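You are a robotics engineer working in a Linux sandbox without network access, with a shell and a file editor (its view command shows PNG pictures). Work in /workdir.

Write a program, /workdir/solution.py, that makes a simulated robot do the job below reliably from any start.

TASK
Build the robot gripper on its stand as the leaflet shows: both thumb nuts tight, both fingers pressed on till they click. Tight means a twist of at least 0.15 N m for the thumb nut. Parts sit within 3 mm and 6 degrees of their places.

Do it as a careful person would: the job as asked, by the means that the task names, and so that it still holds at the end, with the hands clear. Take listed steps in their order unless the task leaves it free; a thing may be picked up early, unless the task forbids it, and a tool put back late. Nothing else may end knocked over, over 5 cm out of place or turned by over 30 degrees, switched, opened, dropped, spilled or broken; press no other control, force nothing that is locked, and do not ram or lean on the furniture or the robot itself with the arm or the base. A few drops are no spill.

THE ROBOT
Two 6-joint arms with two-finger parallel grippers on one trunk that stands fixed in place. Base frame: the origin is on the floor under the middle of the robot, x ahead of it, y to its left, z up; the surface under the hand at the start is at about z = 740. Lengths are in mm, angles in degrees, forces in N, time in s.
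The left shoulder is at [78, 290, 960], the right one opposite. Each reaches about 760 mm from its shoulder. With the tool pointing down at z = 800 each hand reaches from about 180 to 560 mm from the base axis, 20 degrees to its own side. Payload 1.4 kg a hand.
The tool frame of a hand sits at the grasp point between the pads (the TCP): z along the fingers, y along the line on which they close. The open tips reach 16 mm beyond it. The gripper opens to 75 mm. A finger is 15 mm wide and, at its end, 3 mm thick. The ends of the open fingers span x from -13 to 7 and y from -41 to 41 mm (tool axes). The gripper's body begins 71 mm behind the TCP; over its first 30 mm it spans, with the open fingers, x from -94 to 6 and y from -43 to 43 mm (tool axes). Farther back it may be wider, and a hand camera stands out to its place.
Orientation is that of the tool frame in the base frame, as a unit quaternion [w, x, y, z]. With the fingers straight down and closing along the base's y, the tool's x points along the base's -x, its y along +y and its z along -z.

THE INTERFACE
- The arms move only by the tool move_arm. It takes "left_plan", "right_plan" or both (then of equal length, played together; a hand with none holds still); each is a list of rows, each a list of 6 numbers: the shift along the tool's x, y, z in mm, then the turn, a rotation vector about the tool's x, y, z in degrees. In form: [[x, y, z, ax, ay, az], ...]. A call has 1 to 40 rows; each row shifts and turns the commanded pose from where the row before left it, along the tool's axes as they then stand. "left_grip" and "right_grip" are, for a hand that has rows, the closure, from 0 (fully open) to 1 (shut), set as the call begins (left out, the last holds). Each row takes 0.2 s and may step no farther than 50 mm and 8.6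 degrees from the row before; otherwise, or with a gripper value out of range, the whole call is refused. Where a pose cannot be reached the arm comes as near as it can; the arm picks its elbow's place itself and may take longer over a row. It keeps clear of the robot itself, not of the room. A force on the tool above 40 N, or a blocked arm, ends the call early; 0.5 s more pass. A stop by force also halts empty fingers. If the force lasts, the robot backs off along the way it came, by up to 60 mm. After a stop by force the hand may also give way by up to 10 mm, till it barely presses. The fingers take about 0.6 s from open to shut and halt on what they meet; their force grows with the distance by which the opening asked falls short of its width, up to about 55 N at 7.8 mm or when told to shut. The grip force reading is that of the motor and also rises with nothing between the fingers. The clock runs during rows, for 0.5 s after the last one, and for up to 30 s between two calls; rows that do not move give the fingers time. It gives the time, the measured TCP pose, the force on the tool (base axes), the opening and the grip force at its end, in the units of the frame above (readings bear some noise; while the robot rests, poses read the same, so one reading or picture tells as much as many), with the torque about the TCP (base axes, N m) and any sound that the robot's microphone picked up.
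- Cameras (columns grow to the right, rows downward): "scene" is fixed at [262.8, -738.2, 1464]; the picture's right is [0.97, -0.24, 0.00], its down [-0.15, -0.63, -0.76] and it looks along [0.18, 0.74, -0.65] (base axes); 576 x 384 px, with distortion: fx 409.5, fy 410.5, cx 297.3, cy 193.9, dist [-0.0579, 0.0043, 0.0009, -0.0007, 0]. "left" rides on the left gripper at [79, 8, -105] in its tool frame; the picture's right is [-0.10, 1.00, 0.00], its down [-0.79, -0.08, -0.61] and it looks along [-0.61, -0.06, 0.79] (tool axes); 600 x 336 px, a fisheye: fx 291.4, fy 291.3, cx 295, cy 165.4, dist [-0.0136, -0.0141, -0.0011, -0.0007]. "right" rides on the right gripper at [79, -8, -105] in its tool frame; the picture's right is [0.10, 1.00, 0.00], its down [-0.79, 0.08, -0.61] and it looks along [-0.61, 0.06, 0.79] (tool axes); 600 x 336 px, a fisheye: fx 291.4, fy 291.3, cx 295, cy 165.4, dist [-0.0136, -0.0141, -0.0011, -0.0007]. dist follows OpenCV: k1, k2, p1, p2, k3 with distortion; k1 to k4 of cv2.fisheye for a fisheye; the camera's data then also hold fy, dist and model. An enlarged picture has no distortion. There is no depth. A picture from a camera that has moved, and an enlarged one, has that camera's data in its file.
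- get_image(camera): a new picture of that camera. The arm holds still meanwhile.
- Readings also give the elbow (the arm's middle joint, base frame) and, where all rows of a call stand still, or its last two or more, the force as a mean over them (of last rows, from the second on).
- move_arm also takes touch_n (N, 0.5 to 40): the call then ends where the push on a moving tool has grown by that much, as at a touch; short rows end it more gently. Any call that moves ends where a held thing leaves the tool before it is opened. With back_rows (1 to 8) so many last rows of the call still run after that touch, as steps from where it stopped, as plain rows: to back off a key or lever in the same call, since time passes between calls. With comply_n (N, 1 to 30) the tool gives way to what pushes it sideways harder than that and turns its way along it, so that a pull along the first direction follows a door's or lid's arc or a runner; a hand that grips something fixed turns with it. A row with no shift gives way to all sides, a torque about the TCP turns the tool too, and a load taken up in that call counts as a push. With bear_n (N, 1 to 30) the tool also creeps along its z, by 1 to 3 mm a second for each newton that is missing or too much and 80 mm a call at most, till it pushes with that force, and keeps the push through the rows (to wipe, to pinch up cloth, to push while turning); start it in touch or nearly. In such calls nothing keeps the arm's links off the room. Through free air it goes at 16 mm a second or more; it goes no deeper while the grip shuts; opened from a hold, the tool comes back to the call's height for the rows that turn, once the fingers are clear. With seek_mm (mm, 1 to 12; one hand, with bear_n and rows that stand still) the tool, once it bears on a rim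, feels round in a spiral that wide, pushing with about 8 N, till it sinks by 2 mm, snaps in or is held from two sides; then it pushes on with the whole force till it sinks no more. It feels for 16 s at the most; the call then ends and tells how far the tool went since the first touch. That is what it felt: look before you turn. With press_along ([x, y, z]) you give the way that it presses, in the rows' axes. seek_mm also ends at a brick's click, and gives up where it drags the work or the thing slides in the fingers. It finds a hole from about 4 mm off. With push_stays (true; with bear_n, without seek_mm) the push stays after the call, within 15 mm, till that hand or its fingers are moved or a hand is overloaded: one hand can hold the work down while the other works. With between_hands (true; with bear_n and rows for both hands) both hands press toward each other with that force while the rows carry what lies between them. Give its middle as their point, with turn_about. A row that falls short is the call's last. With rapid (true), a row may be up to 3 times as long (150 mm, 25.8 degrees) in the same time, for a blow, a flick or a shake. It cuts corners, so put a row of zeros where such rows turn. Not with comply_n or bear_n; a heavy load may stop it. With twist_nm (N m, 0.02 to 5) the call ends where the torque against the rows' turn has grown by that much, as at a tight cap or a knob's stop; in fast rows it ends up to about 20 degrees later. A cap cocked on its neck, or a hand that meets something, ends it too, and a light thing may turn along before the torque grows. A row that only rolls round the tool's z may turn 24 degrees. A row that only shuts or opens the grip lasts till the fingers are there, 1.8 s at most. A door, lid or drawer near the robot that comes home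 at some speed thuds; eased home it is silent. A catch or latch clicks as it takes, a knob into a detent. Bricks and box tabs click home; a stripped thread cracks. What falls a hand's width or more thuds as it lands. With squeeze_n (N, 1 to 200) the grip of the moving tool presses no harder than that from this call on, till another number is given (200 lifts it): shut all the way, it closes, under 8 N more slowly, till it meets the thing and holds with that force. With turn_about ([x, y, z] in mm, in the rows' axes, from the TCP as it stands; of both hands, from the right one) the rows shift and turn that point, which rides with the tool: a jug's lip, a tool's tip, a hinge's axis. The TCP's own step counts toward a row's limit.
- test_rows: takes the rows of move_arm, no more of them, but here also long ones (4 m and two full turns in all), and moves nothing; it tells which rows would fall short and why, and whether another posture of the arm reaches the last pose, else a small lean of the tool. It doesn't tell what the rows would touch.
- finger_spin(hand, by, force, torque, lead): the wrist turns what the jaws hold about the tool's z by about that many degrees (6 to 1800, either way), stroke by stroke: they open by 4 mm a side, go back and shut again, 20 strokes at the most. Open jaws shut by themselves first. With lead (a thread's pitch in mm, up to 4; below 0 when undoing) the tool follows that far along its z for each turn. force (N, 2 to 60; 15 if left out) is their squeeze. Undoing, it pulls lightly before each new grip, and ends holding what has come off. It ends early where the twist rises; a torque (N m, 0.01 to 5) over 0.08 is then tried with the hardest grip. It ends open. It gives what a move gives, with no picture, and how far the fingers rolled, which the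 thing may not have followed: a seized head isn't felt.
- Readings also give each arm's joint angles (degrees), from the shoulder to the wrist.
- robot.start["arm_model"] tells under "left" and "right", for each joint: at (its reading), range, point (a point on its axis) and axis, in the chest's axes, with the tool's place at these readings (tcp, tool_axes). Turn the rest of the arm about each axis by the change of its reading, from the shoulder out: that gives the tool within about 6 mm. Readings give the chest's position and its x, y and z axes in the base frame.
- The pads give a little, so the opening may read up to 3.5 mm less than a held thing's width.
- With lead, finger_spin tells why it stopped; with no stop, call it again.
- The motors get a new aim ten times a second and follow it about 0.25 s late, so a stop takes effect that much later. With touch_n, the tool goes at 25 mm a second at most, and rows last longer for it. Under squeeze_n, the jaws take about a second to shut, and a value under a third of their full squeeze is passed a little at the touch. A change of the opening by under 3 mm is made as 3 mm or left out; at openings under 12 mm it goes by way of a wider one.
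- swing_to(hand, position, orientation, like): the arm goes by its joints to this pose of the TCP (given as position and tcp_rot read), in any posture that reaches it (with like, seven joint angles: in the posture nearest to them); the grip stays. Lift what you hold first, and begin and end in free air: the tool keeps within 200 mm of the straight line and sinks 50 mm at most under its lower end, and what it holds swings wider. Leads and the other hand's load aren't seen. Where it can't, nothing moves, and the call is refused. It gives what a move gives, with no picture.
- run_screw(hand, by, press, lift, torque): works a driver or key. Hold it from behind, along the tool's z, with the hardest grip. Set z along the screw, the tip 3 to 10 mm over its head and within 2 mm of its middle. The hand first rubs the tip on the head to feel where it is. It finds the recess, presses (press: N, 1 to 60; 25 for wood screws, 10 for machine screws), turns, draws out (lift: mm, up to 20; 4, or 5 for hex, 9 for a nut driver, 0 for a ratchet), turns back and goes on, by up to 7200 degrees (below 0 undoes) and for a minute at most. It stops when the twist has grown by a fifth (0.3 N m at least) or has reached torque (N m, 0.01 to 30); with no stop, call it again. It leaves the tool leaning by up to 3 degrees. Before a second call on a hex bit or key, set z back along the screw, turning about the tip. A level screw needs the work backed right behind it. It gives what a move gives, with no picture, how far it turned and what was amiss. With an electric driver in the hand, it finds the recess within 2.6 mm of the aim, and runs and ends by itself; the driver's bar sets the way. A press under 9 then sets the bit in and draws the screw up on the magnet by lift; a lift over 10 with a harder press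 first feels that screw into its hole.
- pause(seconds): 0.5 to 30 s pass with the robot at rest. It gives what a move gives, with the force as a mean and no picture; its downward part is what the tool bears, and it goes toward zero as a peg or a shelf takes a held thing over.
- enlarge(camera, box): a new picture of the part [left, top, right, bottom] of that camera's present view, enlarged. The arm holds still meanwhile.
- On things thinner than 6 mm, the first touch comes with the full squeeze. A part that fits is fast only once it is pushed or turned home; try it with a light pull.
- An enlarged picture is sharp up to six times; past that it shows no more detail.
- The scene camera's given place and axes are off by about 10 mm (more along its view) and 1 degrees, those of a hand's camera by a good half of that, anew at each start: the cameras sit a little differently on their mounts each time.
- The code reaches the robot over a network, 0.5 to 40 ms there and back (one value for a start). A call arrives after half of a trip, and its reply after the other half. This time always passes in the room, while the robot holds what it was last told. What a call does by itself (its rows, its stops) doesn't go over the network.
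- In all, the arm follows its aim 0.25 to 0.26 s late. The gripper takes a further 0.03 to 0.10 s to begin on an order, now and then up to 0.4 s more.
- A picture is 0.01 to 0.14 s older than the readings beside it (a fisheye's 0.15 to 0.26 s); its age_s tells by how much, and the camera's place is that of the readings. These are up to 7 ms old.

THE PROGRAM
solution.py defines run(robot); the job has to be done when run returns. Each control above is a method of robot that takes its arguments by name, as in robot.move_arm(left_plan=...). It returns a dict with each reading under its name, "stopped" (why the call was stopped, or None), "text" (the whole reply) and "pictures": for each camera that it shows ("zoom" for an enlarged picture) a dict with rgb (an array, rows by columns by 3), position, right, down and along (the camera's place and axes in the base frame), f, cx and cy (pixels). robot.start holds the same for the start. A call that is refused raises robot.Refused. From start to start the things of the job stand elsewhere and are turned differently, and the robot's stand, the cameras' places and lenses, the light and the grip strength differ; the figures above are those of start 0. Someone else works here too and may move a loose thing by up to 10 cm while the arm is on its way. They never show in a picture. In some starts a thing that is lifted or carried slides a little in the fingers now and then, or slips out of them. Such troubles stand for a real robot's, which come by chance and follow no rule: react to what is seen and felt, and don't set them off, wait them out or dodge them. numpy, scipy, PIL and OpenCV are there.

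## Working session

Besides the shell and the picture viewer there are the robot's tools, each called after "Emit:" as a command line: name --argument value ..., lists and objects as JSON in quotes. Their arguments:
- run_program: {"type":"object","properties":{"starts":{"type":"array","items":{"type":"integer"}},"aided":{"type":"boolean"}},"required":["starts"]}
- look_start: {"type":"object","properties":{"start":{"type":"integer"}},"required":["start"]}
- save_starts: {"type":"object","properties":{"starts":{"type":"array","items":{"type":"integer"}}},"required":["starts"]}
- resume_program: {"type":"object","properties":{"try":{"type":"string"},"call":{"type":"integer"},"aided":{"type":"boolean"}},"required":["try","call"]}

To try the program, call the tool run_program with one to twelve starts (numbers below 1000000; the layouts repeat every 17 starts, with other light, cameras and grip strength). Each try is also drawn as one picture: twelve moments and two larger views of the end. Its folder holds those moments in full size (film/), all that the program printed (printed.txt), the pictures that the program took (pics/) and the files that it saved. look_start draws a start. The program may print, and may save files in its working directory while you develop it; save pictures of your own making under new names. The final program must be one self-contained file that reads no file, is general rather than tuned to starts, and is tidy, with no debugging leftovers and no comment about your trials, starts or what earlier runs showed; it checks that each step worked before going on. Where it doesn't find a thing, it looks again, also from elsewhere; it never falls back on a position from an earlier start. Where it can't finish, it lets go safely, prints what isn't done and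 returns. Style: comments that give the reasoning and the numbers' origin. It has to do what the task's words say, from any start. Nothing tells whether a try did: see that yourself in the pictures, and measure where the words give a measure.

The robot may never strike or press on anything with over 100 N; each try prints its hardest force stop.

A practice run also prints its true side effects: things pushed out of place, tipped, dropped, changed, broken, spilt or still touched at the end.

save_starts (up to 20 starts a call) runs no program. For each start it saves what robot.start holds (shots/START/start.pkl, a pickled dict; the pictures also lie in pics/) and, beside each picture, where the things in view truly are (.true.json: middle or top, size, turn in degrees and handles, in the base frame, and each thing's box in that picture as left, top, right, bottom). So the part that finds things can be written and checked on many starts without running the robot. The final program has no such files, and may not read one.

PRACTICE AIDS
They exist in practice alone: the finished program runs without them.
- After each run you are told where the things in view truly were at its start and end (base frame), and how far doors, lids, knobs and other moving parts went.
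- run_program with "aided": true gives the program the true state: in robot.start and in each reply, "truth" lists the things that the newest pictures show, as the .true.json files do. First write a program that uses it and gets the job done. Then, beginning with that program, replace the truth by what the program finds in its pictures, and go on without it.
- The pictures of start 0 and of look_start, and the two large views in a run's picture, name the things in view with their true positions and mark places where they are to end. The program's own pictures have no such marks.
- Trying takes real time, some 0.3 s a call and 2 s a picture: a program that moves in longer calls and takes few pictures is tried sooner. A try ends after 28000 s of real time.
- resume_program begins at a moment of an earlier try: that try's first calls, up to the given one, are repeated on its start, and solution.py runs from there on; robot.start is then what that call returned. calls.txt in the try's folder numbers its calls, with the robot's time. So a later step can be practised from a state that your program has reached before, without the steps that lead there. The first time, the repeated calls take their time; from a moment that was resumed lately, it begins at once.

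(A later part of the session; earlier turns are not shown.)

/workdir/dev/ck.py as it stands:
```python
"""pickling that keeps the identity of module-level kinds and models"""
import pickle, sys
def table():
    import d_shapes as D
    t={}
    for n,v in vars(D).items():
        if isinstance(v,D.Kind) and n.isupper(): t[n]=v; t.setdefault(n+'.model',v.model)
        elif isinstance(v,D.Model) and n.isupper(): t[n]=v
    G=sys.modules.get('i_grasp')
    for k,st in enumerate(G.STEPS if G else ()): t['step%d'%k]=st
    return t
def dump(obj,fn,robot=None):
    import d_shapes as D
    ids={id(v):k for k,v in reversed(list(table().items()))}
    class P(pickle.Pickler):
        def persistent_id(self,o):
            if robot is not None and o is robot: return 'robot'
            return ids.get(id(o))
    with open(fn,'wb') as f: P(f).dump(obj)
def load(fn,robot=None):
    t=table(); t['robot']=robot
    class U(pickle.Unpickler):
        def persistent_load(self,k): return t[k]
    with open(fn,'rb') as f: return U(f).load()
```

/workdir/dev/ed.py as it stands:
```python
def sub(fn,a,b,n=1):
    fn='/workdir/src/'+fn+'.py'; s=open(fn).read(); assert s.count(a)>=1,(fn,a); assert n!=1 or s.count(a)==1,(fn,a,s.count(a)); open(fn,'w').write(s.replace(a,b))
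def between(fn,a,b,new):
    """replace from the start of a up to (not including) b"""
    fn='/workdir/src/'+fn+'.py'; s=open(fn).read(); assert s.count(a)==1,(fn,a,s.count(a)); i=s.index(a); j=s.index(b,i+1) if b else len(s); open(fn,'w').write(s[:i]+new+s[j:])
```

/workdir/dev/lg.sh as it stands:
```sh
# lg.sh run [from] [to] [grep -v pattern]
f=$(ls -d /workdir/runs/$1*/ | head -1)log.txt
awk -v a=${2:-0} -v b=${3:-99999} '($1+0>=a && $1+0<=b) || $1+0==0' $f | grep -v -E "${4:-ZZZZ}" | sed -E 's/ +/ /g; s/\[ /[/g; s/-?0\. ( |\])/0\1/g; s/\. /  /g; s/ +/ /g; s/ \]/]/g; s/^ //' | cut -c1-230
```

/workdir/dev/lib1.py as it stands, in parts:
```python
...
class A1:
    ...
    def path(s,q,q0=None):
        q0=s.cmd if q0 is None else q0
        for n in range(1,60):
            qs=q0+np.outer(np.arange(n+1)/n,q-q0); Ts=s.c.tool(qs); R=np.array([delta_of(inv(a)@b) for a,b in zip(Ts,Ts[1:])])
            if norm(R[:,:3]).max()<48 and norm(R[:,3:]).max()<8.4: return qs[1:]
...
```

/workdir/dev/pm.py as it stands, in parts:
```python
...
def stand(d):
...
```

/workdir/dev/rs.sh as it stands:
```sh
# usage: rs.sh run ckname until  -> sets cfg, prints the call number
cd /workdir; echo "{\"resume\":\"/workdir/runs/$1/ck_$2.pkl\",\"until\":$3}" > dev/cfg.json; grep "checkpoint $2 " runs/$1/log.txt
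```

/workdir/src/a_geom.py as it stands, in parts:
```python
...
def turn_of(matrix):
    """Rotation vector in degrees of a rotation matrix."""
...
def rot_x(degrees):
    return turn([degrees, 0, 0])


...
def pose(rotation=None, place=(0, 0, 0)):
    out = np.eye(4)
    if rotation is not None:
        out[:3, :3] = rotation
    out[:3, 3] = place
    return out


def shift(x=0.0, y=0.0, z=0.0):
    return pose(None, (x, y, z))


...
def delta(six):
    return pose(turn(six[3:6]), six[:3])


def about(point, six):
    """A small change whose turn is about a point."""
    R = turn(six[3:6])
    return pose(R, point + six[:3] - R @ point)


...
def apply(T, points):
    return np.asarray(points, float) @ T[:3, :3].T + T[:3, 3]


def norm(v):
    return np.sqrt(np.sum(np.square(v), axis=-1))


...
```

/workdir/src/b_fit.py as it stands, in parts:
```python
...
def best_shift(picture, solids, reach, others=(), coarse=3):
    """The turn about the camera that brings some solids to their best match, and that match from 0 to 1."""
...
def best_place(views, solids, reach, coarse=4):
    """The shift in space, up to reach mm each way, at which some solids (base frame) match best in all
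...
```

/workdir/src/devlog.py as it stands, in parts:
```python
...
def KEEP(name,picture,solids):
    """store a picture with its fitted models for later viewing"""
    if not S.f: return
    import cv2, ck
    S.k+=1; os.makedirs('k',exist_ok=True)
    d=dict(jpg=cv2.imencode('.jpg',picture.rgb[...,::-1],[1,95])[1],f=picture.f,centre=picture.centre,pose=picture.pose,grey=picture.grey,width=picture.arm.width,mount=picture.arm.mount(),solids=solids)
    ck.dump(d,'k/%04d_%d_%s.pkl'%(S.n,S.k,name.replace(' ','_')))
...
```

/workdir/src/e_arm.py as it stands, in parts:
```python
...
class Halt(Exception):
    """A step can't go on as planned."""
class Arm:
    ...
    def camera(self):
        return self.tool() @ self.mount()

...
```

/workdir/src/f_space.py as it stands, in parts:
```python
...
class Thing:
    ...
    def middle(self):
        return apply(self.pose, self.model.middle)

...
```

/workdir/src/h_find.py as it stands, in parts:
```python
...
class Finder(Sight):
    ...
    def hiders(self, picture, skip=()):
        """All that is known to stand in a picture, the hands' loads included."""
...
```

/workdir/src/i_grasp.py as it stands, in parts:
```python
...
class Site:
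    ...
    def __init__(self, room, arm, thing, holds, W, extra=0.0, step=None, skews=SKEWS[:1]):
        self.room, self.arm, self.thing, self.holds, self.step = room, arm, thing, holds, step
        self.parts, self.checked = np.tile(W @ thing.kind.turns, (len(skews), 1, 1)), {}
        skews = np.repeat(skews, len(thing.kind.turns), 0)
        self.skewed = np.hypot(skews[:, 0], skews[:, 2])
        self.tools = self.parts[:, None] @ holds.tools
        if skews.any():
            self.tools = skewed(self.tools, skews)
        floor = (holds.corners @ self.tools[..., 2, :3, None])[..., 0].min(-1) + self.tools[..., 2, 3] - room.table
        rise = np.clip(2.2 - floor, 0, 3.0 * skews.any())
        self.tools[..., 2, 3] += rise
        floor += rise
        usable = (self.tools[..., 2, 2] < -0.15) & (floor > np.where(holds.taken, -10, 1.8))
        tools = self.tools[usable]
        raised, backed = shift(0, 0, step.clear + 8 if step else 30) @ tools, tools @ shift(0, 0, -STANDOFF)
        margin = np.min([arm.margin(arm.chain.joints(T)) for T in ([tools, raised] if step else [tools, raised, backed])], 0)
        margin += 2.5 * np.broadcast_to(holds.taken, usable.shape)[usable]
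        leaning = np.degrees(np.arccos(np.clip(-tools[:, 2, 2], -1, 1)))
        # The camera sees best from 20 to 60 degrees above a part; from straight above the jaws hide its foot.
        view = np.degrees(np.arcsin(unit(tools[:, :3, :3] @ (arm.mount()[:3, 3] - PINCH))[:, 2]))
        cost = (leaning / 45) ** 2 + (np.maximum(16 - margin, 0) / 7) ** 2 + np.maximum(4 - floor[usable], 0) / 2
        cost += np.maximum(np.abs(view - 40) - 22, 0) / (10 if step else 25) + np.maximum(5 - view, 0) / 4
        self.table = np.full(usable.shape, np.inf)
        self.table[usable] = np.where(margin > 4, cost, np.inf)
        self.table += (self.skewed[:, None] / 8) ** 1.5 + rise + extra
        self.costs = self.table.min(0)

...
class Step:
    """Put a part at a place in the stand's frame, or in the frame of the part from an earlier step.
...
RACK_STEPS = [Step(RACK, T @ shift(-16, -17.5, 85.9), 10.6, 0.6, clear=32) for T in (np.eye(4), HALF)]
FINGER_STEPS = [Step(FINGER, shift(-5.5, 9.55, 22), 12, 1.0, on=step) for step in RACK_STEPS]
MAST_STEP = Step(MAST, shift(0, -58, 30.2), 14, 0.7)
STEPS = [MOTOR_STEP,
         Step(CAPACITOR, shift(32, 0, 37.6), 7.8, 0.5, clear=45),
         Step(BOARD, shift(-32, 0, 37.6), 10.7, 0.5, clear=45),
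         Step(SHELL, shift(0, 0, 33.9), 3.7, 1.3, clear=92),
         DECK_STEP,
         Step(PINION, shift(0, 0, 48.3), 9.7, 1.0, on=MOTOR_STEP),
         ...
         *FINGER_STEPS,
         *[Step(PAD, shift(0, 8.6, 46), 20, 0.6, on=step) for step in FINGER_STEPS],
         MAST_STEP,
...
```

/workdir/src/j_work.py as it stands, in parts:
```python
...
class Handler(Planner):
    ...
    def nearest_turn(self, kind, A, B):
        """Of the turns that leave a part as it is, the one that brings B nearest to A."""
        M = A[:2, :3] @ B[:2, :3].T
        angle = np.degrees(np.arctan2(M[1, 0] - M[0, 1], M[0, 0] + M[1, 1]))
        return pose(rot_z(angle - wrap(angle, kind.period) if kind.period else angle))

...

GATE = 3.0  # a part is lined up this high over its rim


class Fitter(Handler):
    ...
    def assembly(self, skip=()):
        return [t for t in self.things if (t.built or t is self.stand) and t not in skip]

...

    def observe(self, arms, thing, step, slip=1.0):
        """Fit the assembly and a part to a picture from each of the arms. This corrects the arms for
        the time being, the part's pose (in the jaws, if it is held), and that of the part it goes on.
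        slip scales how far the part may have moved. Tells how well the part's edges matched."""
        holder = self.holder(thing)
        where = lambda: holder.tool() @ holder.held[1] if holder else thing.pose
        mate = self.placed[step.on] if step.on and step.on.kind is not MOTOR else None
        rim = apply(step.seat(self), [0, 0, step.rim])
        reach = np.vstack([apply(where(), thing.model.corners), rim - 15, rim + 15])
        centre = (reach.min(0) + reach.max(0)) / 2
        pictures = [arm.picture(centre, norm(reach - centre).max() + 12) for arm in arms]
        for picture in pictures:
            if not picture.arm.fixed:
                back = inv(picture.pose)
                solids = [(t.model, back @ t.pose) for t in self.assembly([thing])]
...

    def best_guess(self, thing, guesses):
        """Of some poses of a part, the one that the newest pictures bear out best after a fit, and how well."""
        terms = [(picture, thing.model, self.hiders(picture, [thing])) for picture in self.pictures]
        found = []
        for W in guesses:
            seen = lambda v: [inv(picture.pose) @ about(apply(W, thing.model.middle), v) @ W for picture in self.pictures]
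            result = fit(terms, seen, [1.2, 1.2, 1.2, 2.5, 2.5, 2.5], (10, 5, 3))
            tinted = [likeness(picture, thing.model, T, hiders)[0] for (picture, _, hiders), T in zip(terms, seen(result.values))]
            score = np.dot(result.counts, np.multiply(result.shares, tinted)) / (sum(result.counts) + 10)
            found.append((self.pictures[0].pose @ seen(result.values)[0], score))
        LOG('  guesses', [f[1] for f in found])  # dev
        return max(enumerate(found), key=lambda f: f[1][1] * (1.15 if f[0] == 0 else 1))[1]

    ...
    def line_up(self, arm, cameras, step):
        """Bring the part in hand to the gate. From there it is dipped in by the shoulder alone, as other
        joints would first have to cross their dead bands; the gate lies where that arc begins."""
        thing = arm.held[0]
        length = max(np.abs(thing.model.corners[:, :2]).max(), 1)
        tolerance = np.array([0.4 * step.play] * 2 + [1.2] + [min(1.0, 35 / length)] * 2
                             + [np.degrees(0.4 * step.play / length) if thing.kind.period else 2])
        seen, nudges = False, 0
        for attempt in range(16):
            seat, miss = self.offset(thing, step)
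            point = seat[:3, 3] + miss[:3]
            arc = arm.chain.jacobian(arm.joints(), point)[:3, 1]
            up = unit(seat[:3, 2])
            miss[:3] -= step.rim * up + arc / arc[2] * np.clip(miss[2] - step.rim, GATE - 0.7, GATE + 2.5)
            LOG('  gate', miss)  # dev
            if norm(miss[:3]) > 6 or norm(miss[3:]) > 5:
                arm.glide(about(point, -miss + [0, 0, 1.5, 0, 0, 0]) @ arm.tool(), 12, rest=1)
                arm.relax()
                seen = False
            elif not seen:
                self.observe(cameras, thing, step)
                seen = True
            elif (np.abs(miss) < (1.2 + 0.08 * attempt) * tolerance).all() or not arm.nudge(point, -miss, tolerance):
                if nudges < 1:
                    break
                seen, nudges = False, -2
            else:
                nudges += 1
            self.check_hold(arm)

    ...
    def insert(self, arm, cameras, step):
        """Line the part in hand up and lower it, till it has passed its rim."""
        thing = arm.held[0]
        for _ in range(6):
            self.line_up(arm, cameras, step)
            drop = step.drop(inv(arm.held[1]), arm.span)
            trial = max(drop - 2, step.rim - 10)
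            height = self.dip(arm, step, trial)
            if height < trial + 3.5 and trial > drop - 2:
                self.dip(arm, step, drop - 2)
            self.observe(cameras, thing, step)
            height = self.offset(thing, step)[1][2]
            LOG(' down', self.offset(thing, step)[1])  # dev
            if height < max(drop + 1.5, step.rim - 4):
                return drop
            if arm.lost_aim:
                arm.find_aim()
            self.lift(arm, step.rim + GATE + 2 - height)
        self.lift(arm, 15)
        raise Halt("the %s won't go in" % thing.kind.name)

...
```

```bash
cd /workdir/dev; python - <<'E'
from ed import *
between('j_work','    def observe(self, arms','    def best_guess(','''    def under(self, step):
        """The parts that rock and slide together under a step's part, from the lowest up."""
        return self.under(step.on) + [self.placed[step.on]] if step.on and step.on.kind in LOOSE else []

    def observe(self, arms, thing, step, slip=1.0, margin=12):
        """Fit the assembly and a part to a picture from each of the arms. This corrects the arms for the
        time being, the part's pose (in the jaws, if it is held), and that of the loose parts under it.
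        slip scales how far the part may have moved."""
        rim, group = apply(step.seat(self), [0, 0, step.rim]), self.under(step)
        reach = np.vstack([apply(self.where(thing), thing.model.corners), rim - 15, rim + 15]
                          + [t.middle() for t in group[1:]])
        centre = (reach.min(0) + reach.max(0)) / 2
        self.pictures = [arm.picture(centre, norm(reach - centre).max() + margin) for arm in arms]
        for picture in self.pictures:
            if not picture.arm.fixed:
                back = inv(picture.pose)
                solids = [(t.model, back @ t.pose) for t in self.assembly([thing])]
                change, _ = best_shift(picture, solids, 7 * picture.f / norm(apply(back, centre)),
                                       self.hiders(picture, self.assembly([thing])), coarse=4)
                picture.arm.chain = picture.arm.chain.moved(shift(*centre - apply(picture.pose @ change @ back, centre)))
                picture.pose = picture.arm.camera()
        score, weakest = self.refit(thing, group, centre, slip, {})
        if weakest < 0.4:
            self.refit(thing, group, centre, slip, {**self.seek([thing], 12, [0]), **self.seek(group, 5, [0, -4, 4])}, 1.1 * score)

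    def where(self, thing):
        holder = self.holder(thing)
        return holder.tool() @ holder.held[1] if holder else thing.pose

    def seek(self, things, reach, leans):
        """New poses for things that have moved together by more than a fit can follow: up to reach mm,
        after a lean about the first one's x axis."""
        views, found = [(picture, self.hiders(picture, things)) for picture in self.pictures], []
        for angle in leans if things else ():
            rock = self.where(things[0]) @ pose(rot_x(angle)) @ inv(self.where(things[0]))
            moved, score = best_place(views, [(t.model, rock @ self.where(t)) for t in things], reach)
            found.append((score, {t: shift(*moved) @ rock @ self.where(t) for t in things}))
        return max(found, key=lambda f: f[0], default=(0, {}))[1]

    def refit(self, thing, group, centre, slip, guesses, to_beat=-1.0):
        """The fit for observe(), from the known poses or from guesses. It is adopted if its count of matched
        edge points beats a number. Gives that count, and the worst share of a part that is well in view."""
        arms, holder = [picture.arm for picture in self.pictures], self.holder(thing)
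        start = {t: guesses.get(t, self.where(t)) for t in [thing] + group}
        steady = [t for t in self.assembly([thing]) if t.kind not in LOOSE]
        owners = list(product(range(len(arms)), [thing] + group[-1:] + steady))
        terms = [(self.pictures[k], t.model, self.hiders(self.pictures[k], [t])) for k, t in owners]
        spread = [([0.7] * 3 + [0.1] * 3) if arm.fixed else ([2.5] * 3 + [0.4] * 3) for arm in arms]
        spread += [slip * np.array([1.5, 0.5, 1.5, 1, 2, 1] if holder else [1, 1, 1, 2, 2, 2])]
        spread += [[1.2, 0.6, 0.3, 2, 1, 1.5]] if group else []
        tool, n = holder and holder.tool(), len(arms)

        def changes(v):
            fixes = [about(centre, six) for six in v.reshape(-1, 6)[:n]]
            if holder:
                moved = {thing: fixes[arms.index(holder)] @ tool @ about(PINCH, v[6 * n:]) @ inv(tool) @ start[thing]}
            else:
                moved = {thing: about(apply(start[thing], thing.model.middle), v[6 * n:]) @ start[thing]}
            moved.update({t: start[group[0]] @ delta(v[-6:]) @ inv(start[group[0]]) @ start[t] for t in group})
            return fixes, moved

        def places(v):
            fixes, moved = changes(v)
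            backs = [inv(fix @ picture.pose) for fix, picture in zip(fixes, self.pictures)]
            return [backs[k] @ moved.get(t, t.pose) for k, t in owners]

        result = fit(terms, places, np.concatenate(spread), (16, 8, 3), 6.0)
        own = [(count, share) for (_, t), count, share in zip(owners, result.counts, result.shares) if t in start]
        score = sum(count * share for count, share in own)
        LOG('  observe' if to_beat < 0 else '  resought %.0f/%.0f' % (score, to_beat), ['%s:%d/%.2f' % (t.kind.name[:4] if t.kind else 'stand', c, s) for (_, t), c, s in zip(owners, result.counts, result.shares) if c > 25], result.values[6 * n:].round(1))  # dev
        if score > to_beat:
            fixes, moved = changes(result.values)
            for k, picture in enumerate(self.pictures): KEEP('observe ' + thing.kind.name, picture, [(t.model, T) for (j, t), T in zip(owners, places(result.values)) if j == k] + self.hiders(picture, [t for _, t in owners]))  # dev
            for picture, arm, fix in zip(self.pictures, arms, fixes):
                arm.chain, arm.fixed = arm.chain.moved(fix), True
                picture.pose = arm.camera()
            for t, W in moved.items():
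                t.pose = W
            if holder:
                holder.held = thing, inv(holder.tool()) @ thing.pose
        return score, min([share for count, share in own if count > 40], default=1.0)

''')
sub('j_work','''        holder = self.holder(thing)
        W, seat = holder.tool() @ holder.held[1] if holder else thing.pose, step.seat(self)
''','''        W, seat = self.where(thing), step.seat(self)
''')
sub('j_work','''GATE = 3.0  # a part is lined up this high over its rim
''','''GATE = 3.0  # a part is lined up this high over its rim
LOOSE = RACK, FINGER, PAD, MAST, CAMERA  # these have play in their seats, and give way to a light touch
''')
sub('j_work','''            drop = step.drop(inv(arm.held[1]), arm.span)
''','''            drop = step.drop(inv(arm.held[1]), arm.span)
            if thing.kind in (PAD, CAMERA) and not any(seated for _, _, seated in self.shunned):
                drop = 5.0  # a push would rock the tall part under it, so it is first left to slide home by itself
''')
sub('j_work','''norm(miss[3:]) > 5:
            raise Halt("the %s doesn't''','''norm(miss[3:]) > 5.5:
            raise Halt("the %s doesn't''')
sub('i_grasp','Step(FINGER, shift(-5.5, 9.55, 22), 12, 1.0, on=step)','Step(FINGER, shift(-5.5, 9.55, 21.5), 12.5, 1.0, on=step)')
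sub('i_grasp','Step(PAD, shift(0, 8.6, 46), 20, 0.6, on=step)','Step(PAD, shift(0, 8.46, 43), 23, 1.4, on=step)')
sub('i_grasp','cost += np.maximum(np.abs(view - 40) - 22, 0) / (10 if step else 25)','cost += np.maximum(np.abs(view - 40) - 22, 0) / (7 if step else 25)')
E
cd /workdir; sh dev/rs.sh 039_start25 13 17; python -c "
import sys; sys.path[:0]=['src','dev']
import l_main"; ls runs/039_start25; head -3 runs/039_start25/calls.txt
```

```text
 792 1181.0 checkpoint 13 cpu 30.64
calls.txt
ck_12.pkl
ck_13.pkl
data.pkl
film
film.png
k
log.txt
pics
printed.txt
solution.py
1 0.8 s swing_to
2 1.5 s swing_to
3 4.5 s move_arm
```

```bash
cd /workdir; sh dev/rs.sh 037_start25 11 17
```

```text
 695 1052.8 checkpoint 11 cpu 13.13
```

Emit:
resume_program --try "037_start25" --call 695

```text
start 25: the program ran to its end; ended at 1552 s after 442 calls; force stops 0; side effects: none; picture: runs/040_start25/film.png
truly, at the start (base frame, mm): gear motor middle [534.0, -172.0, 769.0], turned -170.0 degrees; driver board middle [439.0, 147.0, 764.0], turned -88.0 degrees; capacitor middle [504.0, -28.0, 755.0], turned -115.0 degrees; gripper shell middle [441.0, 347.0, 763.0], turned -47.0 degrees; guide deck middle [308.0, 395.0, 748.0], turned -96.0 degrees; brass pinion middle [536.0, 126.0, 750.0], turned 58.0 degrees; slotted cover middle [602.0, -343.0, 761.0], turned -121.0 degrees; toothed rack middle [203.0, 375.0, 757.0], turned 107.0 degrees; finger pad middle [210.0, -438.0, 753.0], turned -43.0 degrees; toothed rack middle [386.0, 102.0, 757.0], turned -90.0 degrees; finger pad middle [427.0, -443.0, 753.0], turned 40.0 degrees; camera mast middle [441.0, 97.0, 776.0], turned -88.0 degrees; wrist camera middle [276.0, -363.0, 752.0],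 turned 160.0 degrees; thumb nut middle [266.0, -202.0, 749.0], turned -112.0 degrees; gripper finger middle [241.0, 4.0, 748.0], turned 53.0 degrees; thumb nut middle [444.0, -137.0, 749.0], turned -41.0 degrees
truly, at the end (base frame, mm): gripper shell middle [415.0, -45.0, 799.0], turned -90.0 degrees; guide deck middle [414.0, -44.0, 830.0], turned 90.0 degrees; brass pinion middle [414.0, -45.0, 838.0], turned 39.0 degrees; slotted cover middle [415.0, -45.0, 842.0], turned -90.0 degrees; toothed rack middle [432.0, -58.0, 845.0], turned 89.0 degrees; finger pad middle [419.0, -23.0, 905.0], turned -90.0 degrees; toothed rack middle [397.0, -28.0, 845.0], turned -90.0 degrees; finger pad middle [411.0, -62.0, 906.0], turned 86.0 degrees; camera mast middle [357.0, -45.0, 802.0], turned -91.0 degrees; wrist camera middle [335.0, -342.0, 752.0], turned 1.0 degrees; thumb nut middle [425.0, -221.0, 749.0], turned -21.0 degrees; gripper finger middle [421.0, -63.0, 882.0], turned 88.0 degrees; thumb nut middle [415.0, 16.0, 853.0], turned 155.0 degrees; gripper finger middle [409.0, -23.0, 882.0], turned -89.0 degrees; board holder middle [440.0, 124.0, 749.0], turned -87.0 degrees; cover rest middle [602.0, -343.0, 749.0], turned -121.0 degrees
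done 16
```

```bash
cd /workdir; sh dev/lg.sh 040 695 1200 'nudge|gate|TEXT .stopped|blob|review|observe|guesses' | cut -c1-200 | head -150
```

```text
695 0.0 plan finger@[241, 5, 746]/0.75 16.84 [[l [221 -22.] 16 46 3.52] [l [340 280.] 16 50 2.75] [l [340 280.] 16 20 1.20] [l seat 16 20 0.20]]
698 1041.9 hover 0.88 [-0.03 3.87 1.64 -0.61 0.26 0.36]
700 1044.0 at grip 0.79 [0.27 1.54 0.95 -0.16 0.1 0.11]
702 1045.3 at grip 0.84 [0.12 -2.37 1.43 0.49 0.04 -0.79]
704 1046.6 at grip 0.82 [1.14 -0.51 -0.12 0.2 0.05 0.1]
705 1049.3 shut 14.90 16.00 33.50
707 1051.0 in hand 0.83 [-0.54 -0.18 0.29 0.12 0.12 0.27] 14.90
707 1051.0 plan finger@[246, 3, 746]/0.75 11.14 [[l [340 190.] 16 50 2.75] [l [340 190.] 16 20 1.20] [l seat 16 20 0.20]]
709 1059.1 in hand 0.89 [-0.03 -0.01 -0.05 -0.11 0.01 0.05] 14.90
713 1064.6 plan finger@[368, -229, 746]/0.86 11.14 [[r [356 -198.] 16 36 2.25] [r seat 16 60 8.02]]
717 1076.0 hover 0.85 [0.94 -0.59 1.83 -0.5 0.41 0.3]
719 1078.2 at grip 0.92 [0.91 -0.51 1.48 0.22 0.07 0.12]
720 1080.9 shut 15.40 16.00 32.30
722 1082.6 in hand 0.87 [-0.22 -0.43 0.32 -1.93 -1.38 -0.4] 15.40
722 1082.6 plan finger@[368, -230, 746]/0.86 7.42 [[r seat 16 59 7.42]]
723 1086.5 watcher True 4307 200 306.77 0.00 -0.22
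726 1104.9 watcher True 4351 200 315.80 0.00 -0.19
728 1105.7 in hand 0.74 [-0.1 0 -0.02 0.54 1.09 -0.02] 15.40
739 1114.7 dip to 2.50 [-0.48 0.07 1.79 -0.19 0.13 -0.24] [-0.5 0 2.8]
740 1115.6 dip to -2.00 [0.43 0.82 1.59 0.39 -0.08 -0.07] [0.6 0.9 3.3]
742 1115.6 down [-0.1 0.34 1.5 0.65 0.24 -0.29]
744 1118.5 TEXT [heard: snap]
747 1119.5 pressed 14 True [-0.33 -0 0.26 0.81 0.52 -0.16]
747 1119.5 rack off by -0.92
752 1123.8 SEATED finger [-0.11 0.24 0.36 -1.27 0.93 -0.23] 0.68
752 1123.8 checkpoint 12 cpu 21.65
752 1123.8 plan finger@[340, 190, 771]/0.75 0.89 [[r [340 190.] 16 30 0.44] [r seat 16 30 0.44]]
756 1131.2 hover 0.90 [-0.53 -0.98 -0.17 -0.06 0.05 -0.42]
758 1133.3 at grip 0.87 [0.92 -1.28 -0.3 0.41 0.34 -0.15]
759 1136.0 shut 15.00 16.00 31.80
761 1137.7 in hand 0.81 [0.41 -0.12 -0.08 -0 -0.16 -0.85] 15.00
761 1137.7 plan finger@[340, 190, 771]/0.75 0.46 [[r seat 16 31 0.46]]
762 1143.8 watcher True 4065 200 430.18 0.05 -0.22
765 1148.9 in hand 0.81 [0.53 0.09 -0.67 -0.48 -0.57 -0.07] 15.00
778 1159.5 dip to 2.50 [-0.44 0.03 1.92 -0.13 0.23 -0.16] [6.8 4.2 0.7]
779 1160.5 dip to -2.00 [-0.16 0.62 0.83 0.05 0.12 -0.11] [-1.3 0.2 4.1]
781 1160.5 down [0.24 0.1 1.03 -0.05 -0.17 -0.3]
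783 1163.8 TEXT [heard: snap]
786 1164.9 pressed 14 True [0.24 -0.13 -0.08 0.33 -0.03 -0.5]
786 1164.9 rack off by 0.09
791 1169.1 SEATED finger [0.18 0.02 -0.23 1.11 -0.42 -0.52] 0.82
791 1169.1 checkpoint 13 cpu 27.15
791 1169.1 plan finger pad@[425, -443, 751]/0.78 2.04 [[r [425 -443.] 23 20 0.20] [r seat 23 21 1.84]]
794 1173.9 hover 0.00 [-2.16 5.11 0.06 0.02 -0.01 -3.22]
794 1173.9 HALT the finger pad is not where it was
796 1176.2 plan finger pad@[210, -439, 751]/0.80 14.00 [[r [210 -439.] 23 40 5.11] [r seat 23 41 7.57]]
799 1181.5 hover 0.82 [-0.07 -0.67 2 0.12 0.23 -0.14]
801 1183.6 at grip 0.63 [0.72 -0.12 1.72 0.05 0.44 -0.02]
802 1186.3 shut 21.40 23.00 31.30
804 1188.1 in hand 0.61 [-0.29 0.22 -0.11 0.01 -1.93 0.2] 21.30
804 1188.1 plan finger pad@[212, -439, 751]/0.80 6.71 [[r seat 23 43 6.71]]
805 1191.0 watcher True 3557 200 254.28 0.00 0.06
807 1197.8 watcher True 3488 200 252.61 0.00 0.04
809 1198.6 in hand 0.67 [-1.63 -0.12 0.82 -0.3 0.23 -0.03] 21.30
825 1210.9 dip to 13 [1.07 0.88 14.02 0.52 0.04 -0.05] [-5.4 -2.9 0.4]
826 1212.1 dip to 3.00 [0.54 0.59 4.89 0.45 -0.07 -0.05] [0.5 -0.8 2.8]
828 1212.1 down [-0.15 1 4.52 -0.33 -0.31 0.21]
833 1216.3 resought 580/448 [fing:224/0.65 fing:151/0.70 stand:252/0.82 moto:38/0.62 pini:63/0.66 thum:111/0.46 cove:361/0.80 fing:215/0.87 fing:229/0.62 cove:48/0.65] [-0.2 -0 0.1 0 0.2 -0.3 0.1 -0 -
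833 1216.3 SEATED finger pad [-0.16 -0.42 0.92 -2.07 0.06 -1.3] 0.70
833 1216.3 checkpoint 14 cpu 34.02
833 1216.3 plan finger pad@[364, -489, 751]/0.76 2.00 [[r [364 -489.] 23 20 0.20] [r seat 23 19 1.80]]
836 1223.3 hover 0.87 [0.01 -0.4 0.58 -0.16 -1.81 -0.12]
838 1225.4 at grip 0.71 [-2.06 -0.52 0.9 0.15 -0.13 0.12]
840 1226.7 at grip 0.72 [1.3 0.84 0.13 0.03 0.99 0.29]
841 1229.4 shut 21.60 23.00 31.10
843 1231.2 in hand 0.61 [-0.65 0.22 -0.49 -0.55 -3.61 0.1] 21.60
843 1231.2 plan finger pad@[364, -490, 751]/0.76 2.06 [[r seat 23 16 2.06]]
844 1234.2 watcher True 3306 200 384.63 0.05 -0.27
847 1239.0 in hand 0.59 [-0.22 -0.17 0.3 0.43 1.74 0.39] 21.60
858 1247.4 dip to 13 [-1.92 0.06 21.25 0.32 -0.12 -0.09] [5 3.2 4.4]
860 1247.4 down [-0.47 0.42 21.51 -0.17 1.31 -0.24]
868 1253.8 dip to 13 [-0.8 0.18 11.49 -0.05 0.09 -0.13] [0.7 -0.6 2.6]
869 1255.0 dip to 3.00 [-0.91 -0.32 2.61 -0.1 0.09 -0.07] [0.2 0.5 2.9]
871 1255.0 down [-0.44 0.81 2.3 -0.09 0.47 -0.06]
876 1259.1 SEATED finger pad [-0.41 1.09 0.63 1.16 0.09 0.16] 0.72
876 1259.1 checkpoint 15 cpu 38.78
876 1259.1 plan mast@[443, 95, 774]/0.67 4.42 [[r [443 95.] 14 30 0.73] [r seat 14 30 2.70]]
880 1270.1 hover 0.80 [-1.7 -1.75 0.15 0.76 -0.1 0.26]
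882 1272.2 at grip 0.65 [-0.19 -1.23 0.51 0.37 0.03 0.06]
883 1274.8 shut 13.30 14.00 32.40
885 1276.6 in hand 0.68 [-0.86 -0.4 0.38 1.62 2.93 0.59] 13.30
885 1276.6 plan mast@[441, 97, 774]/0.67 0.72 [[r seat 14 33 0.72]]
885 1276.6 watcher False 4420 200 536.04 0.00 0.53
887 1285.6 watcher True 4439 200 333.30 0.00 0.06
889 1286.4 in hand 0.80 [-0.35 0.09 0.44 -0.52 -0.19 -0.54] 13.30
904 1299.1 dip to 4 [0.13 0.72 4.57 0.01 -0.3 -0.21] [-4.6 -2.9 0.4]
905 1300.2 dip to -2.00 [0.2 1.23 1.17 -0.01 -0.27 -0.05] [-0.8 1.1 5.5]
907 1300.2 down [0.58 0.38 0.52 0.14 -0.27 -0.19]
912 1304.5 SEATED mast [0.64 0.35 -0.79 -0.16 -0.32 -0.47] 0.75
912 1304.5 checkpoint 16 cpu 44.49
912 1304.5 plan camera@[276, -365, 750]/0.70 3.20 [[r [276 -365.] 42 30 2.67] [r seat 42 30 0.53]]
915 1310.0 hover 0.63 [-0.76 -4.13 -0.35 -1.45 0.09 1.63]
917 1312.1 at grip 0.42 [-0.51 -1.29 1.18 0.88 -0.15 2.02]
918 1315.1 shut 41.40 42.00 31.20
920 1316.8 in hand 0.53 [0.23 -0.14 -1.46 -1.13 0.38 -0.98] 41.40
920 1316.8 plan camera@[280, -363, 750]/0.70 0.51 [[r seat 42 30 0.51]]
921 1318.9 watcher True 4690 200 324.42 0.23 0.01
924 1324.2 in hand 0.50 [1.17 0.3 -1.61 0.67 1.52 0.35] 41.40
936 1334.1 dip to 4 [0.18 0.7 5.35 0.11 -0.05 -0.11] [3.1 4.9 -1.5]
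937 1335.0 dip to 3.00 [0.26 1.01 4.94 0.12 -0.09 0.1] [-2.1 0.5 4.5]
939 1335.0 down [0.26 0.2 5.02 0.13 -0.24 -0.12]
944 1339.3 resought 408/254 [came:340/0.59 mast:83/0.73 stand:224/0.89 shel:84/0.93 pini:52/0.78 cove:321/0.98 deck:148/0.71 came:208/0.47 mast:72/0.70 stand:144/0.68 shel:31/1.00 thum:52/0.64 cove:84
944 1339.3 SEATED camera [-0.42 -0.2 5.02 -0.56 3.23 -0.74] 0.45
944 1339.3 HALT the camera doesn't sit right
944 1339.3 plan camera@[358, -45, 834]/0.70 0.91 [[r [358 -46.] 42 27 0.39] [r seat 42 30 0.52]]
947 1342.6 hover 0.55 [0.06 -1.15 -0.48 0.49 0.06 0.22]
949 1344.8 at grip 0.42 [1.53 0.26 -0 0.19 -0.05 -0.09]
950 1347.9 shut 41.40 42.00 31.10
952 1349.7 in hand 0.49 [0.58 0.2 -1.67 -0.86 -1.39 0.15] 41.40
952 1349.7 plan camera@[359, -45, 834]/0.70 8.59 [[r seat 42 29 8.59]]
953 1353.2 watcher True 4678 200 412.87 0.12 -0.19
956 1354.9 in hand 0.50 [0.24 0.08 -0.37 -0.11 0.13 -0.03] 41.40
961 1357.4 resought 304/339 [came:299/0.52 mast:96/0.78 stand:226/0.86 shel:110/0.90 pini:36/0.66 cove:129/0.80 deck:91/0.98 came:69/0.67 mast:78/0.36 stand:74/0.71 shel:56/0.84 thum:94/0.71 cove:142/
968 1365.0 dip to 4 [-0.03 0.57 5.09 -0.08 -0.01 0.3] [-1 2.1 4.5]
969 1366.1 dip to -2.00 [0.04 0.8 4.77 -0.07 -0.01 0.41] [-1.7 -0.5 6.7]
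971 1366.1 down [0.22 -0.01 5.11 -0.11 -0.85 -0.72]
976 1370.5 pressed 6 False [-0.17 -0.11 4.94 -0.42 -0.41 -1.35]
981 1374.3 pressed 12 False [-0.55 -0.11 4.78 -0.58 0.86 -1.61]
986 1378.6 pressed 20 False [-0.71 0.14 4.82 -0.75 1.27 -1.88]
991 1382.7 resought 345/169 [came:342/0.61 mast:49/0.69 stand:242/0.92 shel:83/0.95 pini:34/0.77 cove:338/0.99 deck:148/0.67 came:155/0.50 mast:35/0.71 stand:92/0.77 shel:76/0.85 thum:93/0.63 cove:135
991 1382.7 SEATED camera [-0.98 0.01 4.96 -0.84 3.66 -1.37] 0.48
991 1382.7 HALT the camera doesn't sit right
991 1382.7 plan camera@[358, -45, 834]/0.70 0.91 [[r [357 -45.] 42 26 0.39] [r seat 42 30 0.52]]
994 1386.0 hover 0.55 [0.12 -1.11 -0.58 0.17 -0.11 0.23]
996 1388.1 at grip 0.42 [0.41 -0.21 0.38 0.27 0.18 -0.03]
997 1390.8 shut 41.40 42.00 31.50
999 1392.5 in hand 0.49 [0.2 0.12 -0.97 -0.81 -3.12 0.95] 41.40
999 1392.5 plan camera@[359, -45, 834]/0.70 8.52 [[r [340 -340.] 42 27 0.56] [r [340 -340.] 42 30 0.44] [r seat 42 30 0.52]]
1001 1398.1 in hand 0.60 [1.66 -1.17 -2.63 0.12 3.55 0.2] 41.40
1005 1403.8 plan camera@[340, -340, 750]/0.70 0.96 [[r [340 -340.] 42 30 0.44] [r seat 42 30 0.52]]
1008 1405.8 hover 0.63 [-0.83 -3.03 -0.31 -0.9 -0.02 0.1]
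1010 1407.9 at grip 0.49 [-0.68 -0.83 1.37 0.61 -0.16 -0.09]
1011 1410.8 shut 41.40 42.00 32.20
1013 1412.6 in hand 0.51 [0.86 0.03 -1.77 -1 0.54 -1.13] 41.40
1013 1412.6 plan camera@[340, -344, 750]/0.70 9.07 [[r [340 -340.] 42 31 1.10] [r [340 -340.] 42 30 0.44] [r seat 42 30 0.52]]
1015 1414.6 in hand 0.52 [0.44 0.01 -0.55 -0.68 0.01 -0.49] 41.40
1019 1420.2 plan camera@[340, -340, 750]/0.70 0.96 [[r [340 -340.] 42 30 0.44] [r seat 42 30 0.52]]
1022 1422.2 hover 0.61 [-1.71 -2.37 -0.36 -1.11 0.06 -3.12]
1024 1424.3 at grip 0.47 [-0.29 -0.59 1.47 0.11 -0.13 0.08]
1025 1427.1 shut 41.40 42.00 32.50
1027 1428.8 in hand 0.49 [0.86 0.01 -1.8 -1.1 0.55 -0.81] 41.40
1027 1428.8 plan camera@[339, -342, 750]/0.70 8.69 [[r [340 -340.] 42 31 0.73] [r [340 -340.] 42 30 0.44] [r seat 42 30 0.52]]
1029 1431.0 in hand 0.50 [0.89 0.09 -0.98 0.37 0.22 0.21] 41.40
1033 1436.5 plan camera@[340, -340, 750]/0.70 0.96 [[r [340 -340.] 42 30 0.44] [r seat 42 30 0.52]]
1036 1438.4 hover 0.62 [-3.58 -2.46 -0.35 -0.86 0.09 -1.49]
1038 1440.5 at grip 0.49 [-0.76 1.08 0.33 -0.05 -0.05 0.21]
1039 1443.4 shut 41.40 42.00 31.80
1041 1445.1 in hand 0.51 [0.67 0.05 -1.76 -0.59 0.64 -0.33] 41.40
1041 1445.1 plan camera@[338, -342, 750]/0.70 8.92 [[r [340 -340.] 42 31 0.95] [r [340 -340.] 42 30 0.44] [r seat 42 30 0.52]]
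1043 1447.0 in hand 0.52 [1.01 -0.1 -1.18 1.08 0.27 1.33] 41.40
```

View /workdir/runs/040_start25/film.png

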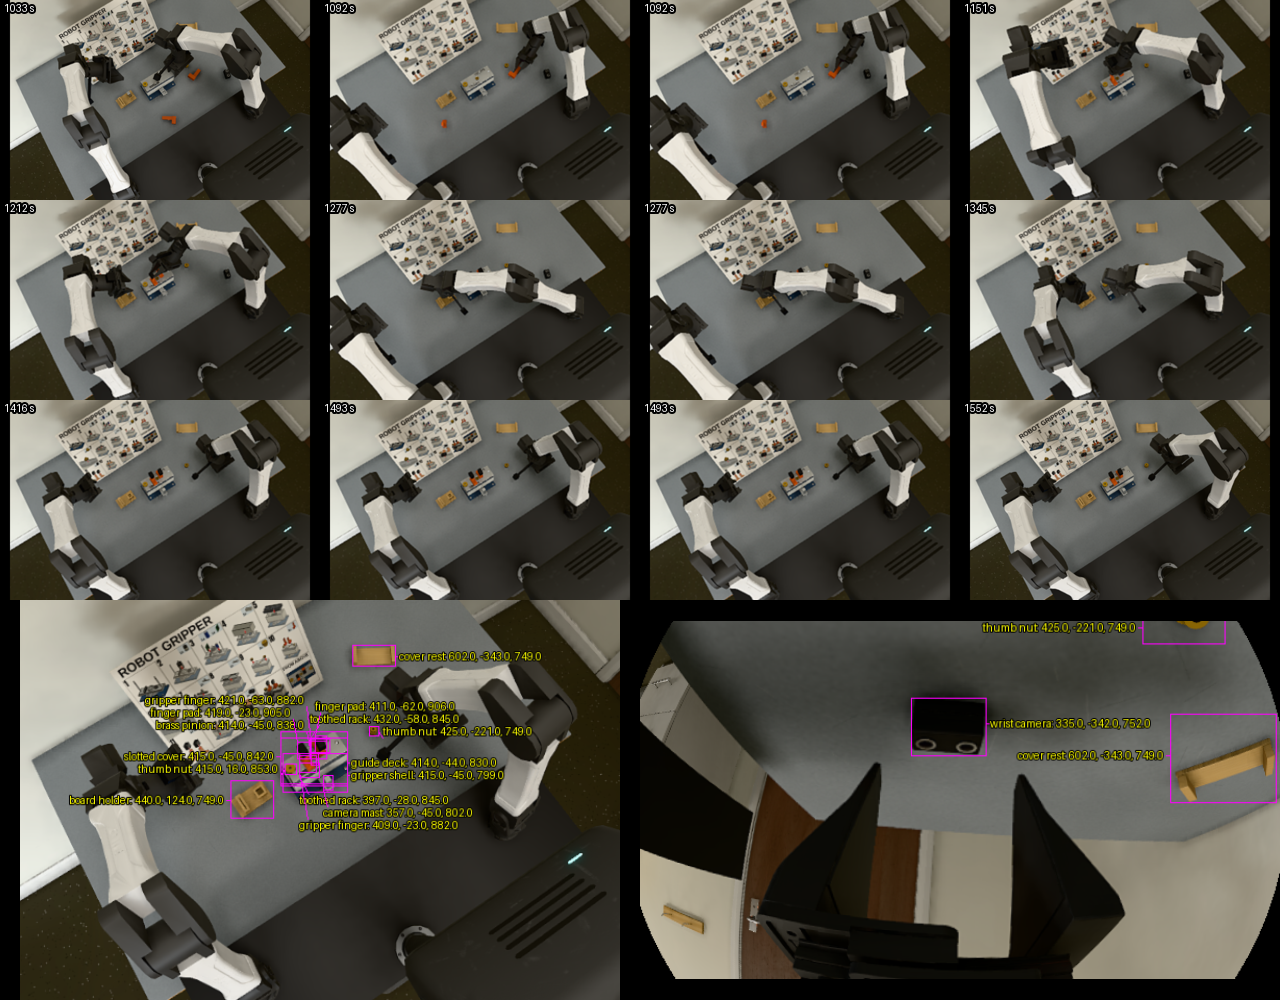

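```bash
cd /workdir; cat > dev/absoff.py <<'E'
import sys; sys.path[:0]=['/workdir/src','/workdir/dev']
from l_main import *
import ck,glob
def nominal(c,step): return (nominal(c,step.on) if step.on else c.stand.pose)@step.place
run=glob.glob('/workdir/runs/'+sys.argv[1]+'*')[0]
for n in sys.argv[2:]:
    _,c=ck.load(run+'/ck_%s.pkl'%n); print('ck',n)
    for k,st in enumerate(STEPS):
        if st in c.placed and st.kind in LOOSE:
            t=c.placed[st]; N=nominal(c,st); N=N@c.nearest_turn(t.kind,inv(N)@t.pose,np.eye(4)); R=c.stand.pose[:3,:3].T
            print('  ',k,t.kind.name[:10].ljust(10),R@(t.middle()-apply(N,t.model.middle)),R@turn_of(t.pose[:3,:3]@N[:3,:3].T))
E
python dev/absoff.py 040 12 13 14 15 16; python dev/kv.py 040 920 932-944 cols=3 size=480
```

```text
ck 12
   6 rack       [-0.4  -0.73 -0.46] [0.75 1.17 1.49]
   7 rack       [ 0.31 -0.58  0.  ] [ 0.    0.   -0.12]
   11 finger     [-0.11 -1.47 -0.23] [0.75 1.17 1.26]
ck 13
   6 rack       [-0.4  -0.73 -0.46] [0.75 1.17 1.49]
   7 rack       [-0.11 -0.48  0.24] [-0.63 -0.94 -0.89]
   11 finger     [-0.11 -1.47 -0.23] [0.75 1.17 1.26]
   12 finger     [-0.9   0.04  0.42] [-0.63 -0.94 -1.41]
ck 14
   6 rack       [ 0.15 -0.1  -0.12] [-4.59  0.33  1.72]
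   7 rack       [-0.11 -0.48  0.24] [-0.63 -0.94 -0.89]
   11 finger     [-0.2   2.6  -0.96] [-4.59  0.32  1.48]
   12 finger     [-0.9   0.04  0.42] [-0.63 -0.94 -1.41]
   13 finger pad [ 0.1   4.23 -1.71] [-4.59  0.27  0.19]
ck 15
   6 rack       [ 0.15 -0.1  -0.12] [-4.59  0.33  1.72]
   7 rack       [ 0.37 -0.99 -0.02] [ 1.19  0.72 -0.71]
   11 finger     [-0.2   2.6  -0.96] [-4.59  0.32  1.48]
   12 finger     [ 0.7  -1.66 -0.29] [ 1.19  0.73 -1.23]
   13 finger pad [ 0.1   4.23 -1.71] [-4.59  0.27  0.19]
   14 finger pad [-0.29 -2.54 -0.47] [ 1.19  0.73 -1.07]
ck 16
   6 rack       [ 0.15 -0.1  -0.12] [-4.59  0.33  1.72]
   7 rack       [ 0.37 -0.99 -0.02] [ 1.19  0.72 -0.71]
   11 finger     [-0.2   2.6  -0.96] [-4.59  0.32  1.48]
   12 finger     [ 0.7  -1.66 -0.29] [ 1.19  0.73 -1.23]
   13 finger pad [ 0.1   4.23 -1.71] [-4.59  0.27  0.19]
   14 finger pad [-0.29 -2.54 -0.47] [ 1.19  0.73 -1.07]
   15 mast       [-0.35  0.64  0.  ] [ 0.    0.   -0.47]
9
```

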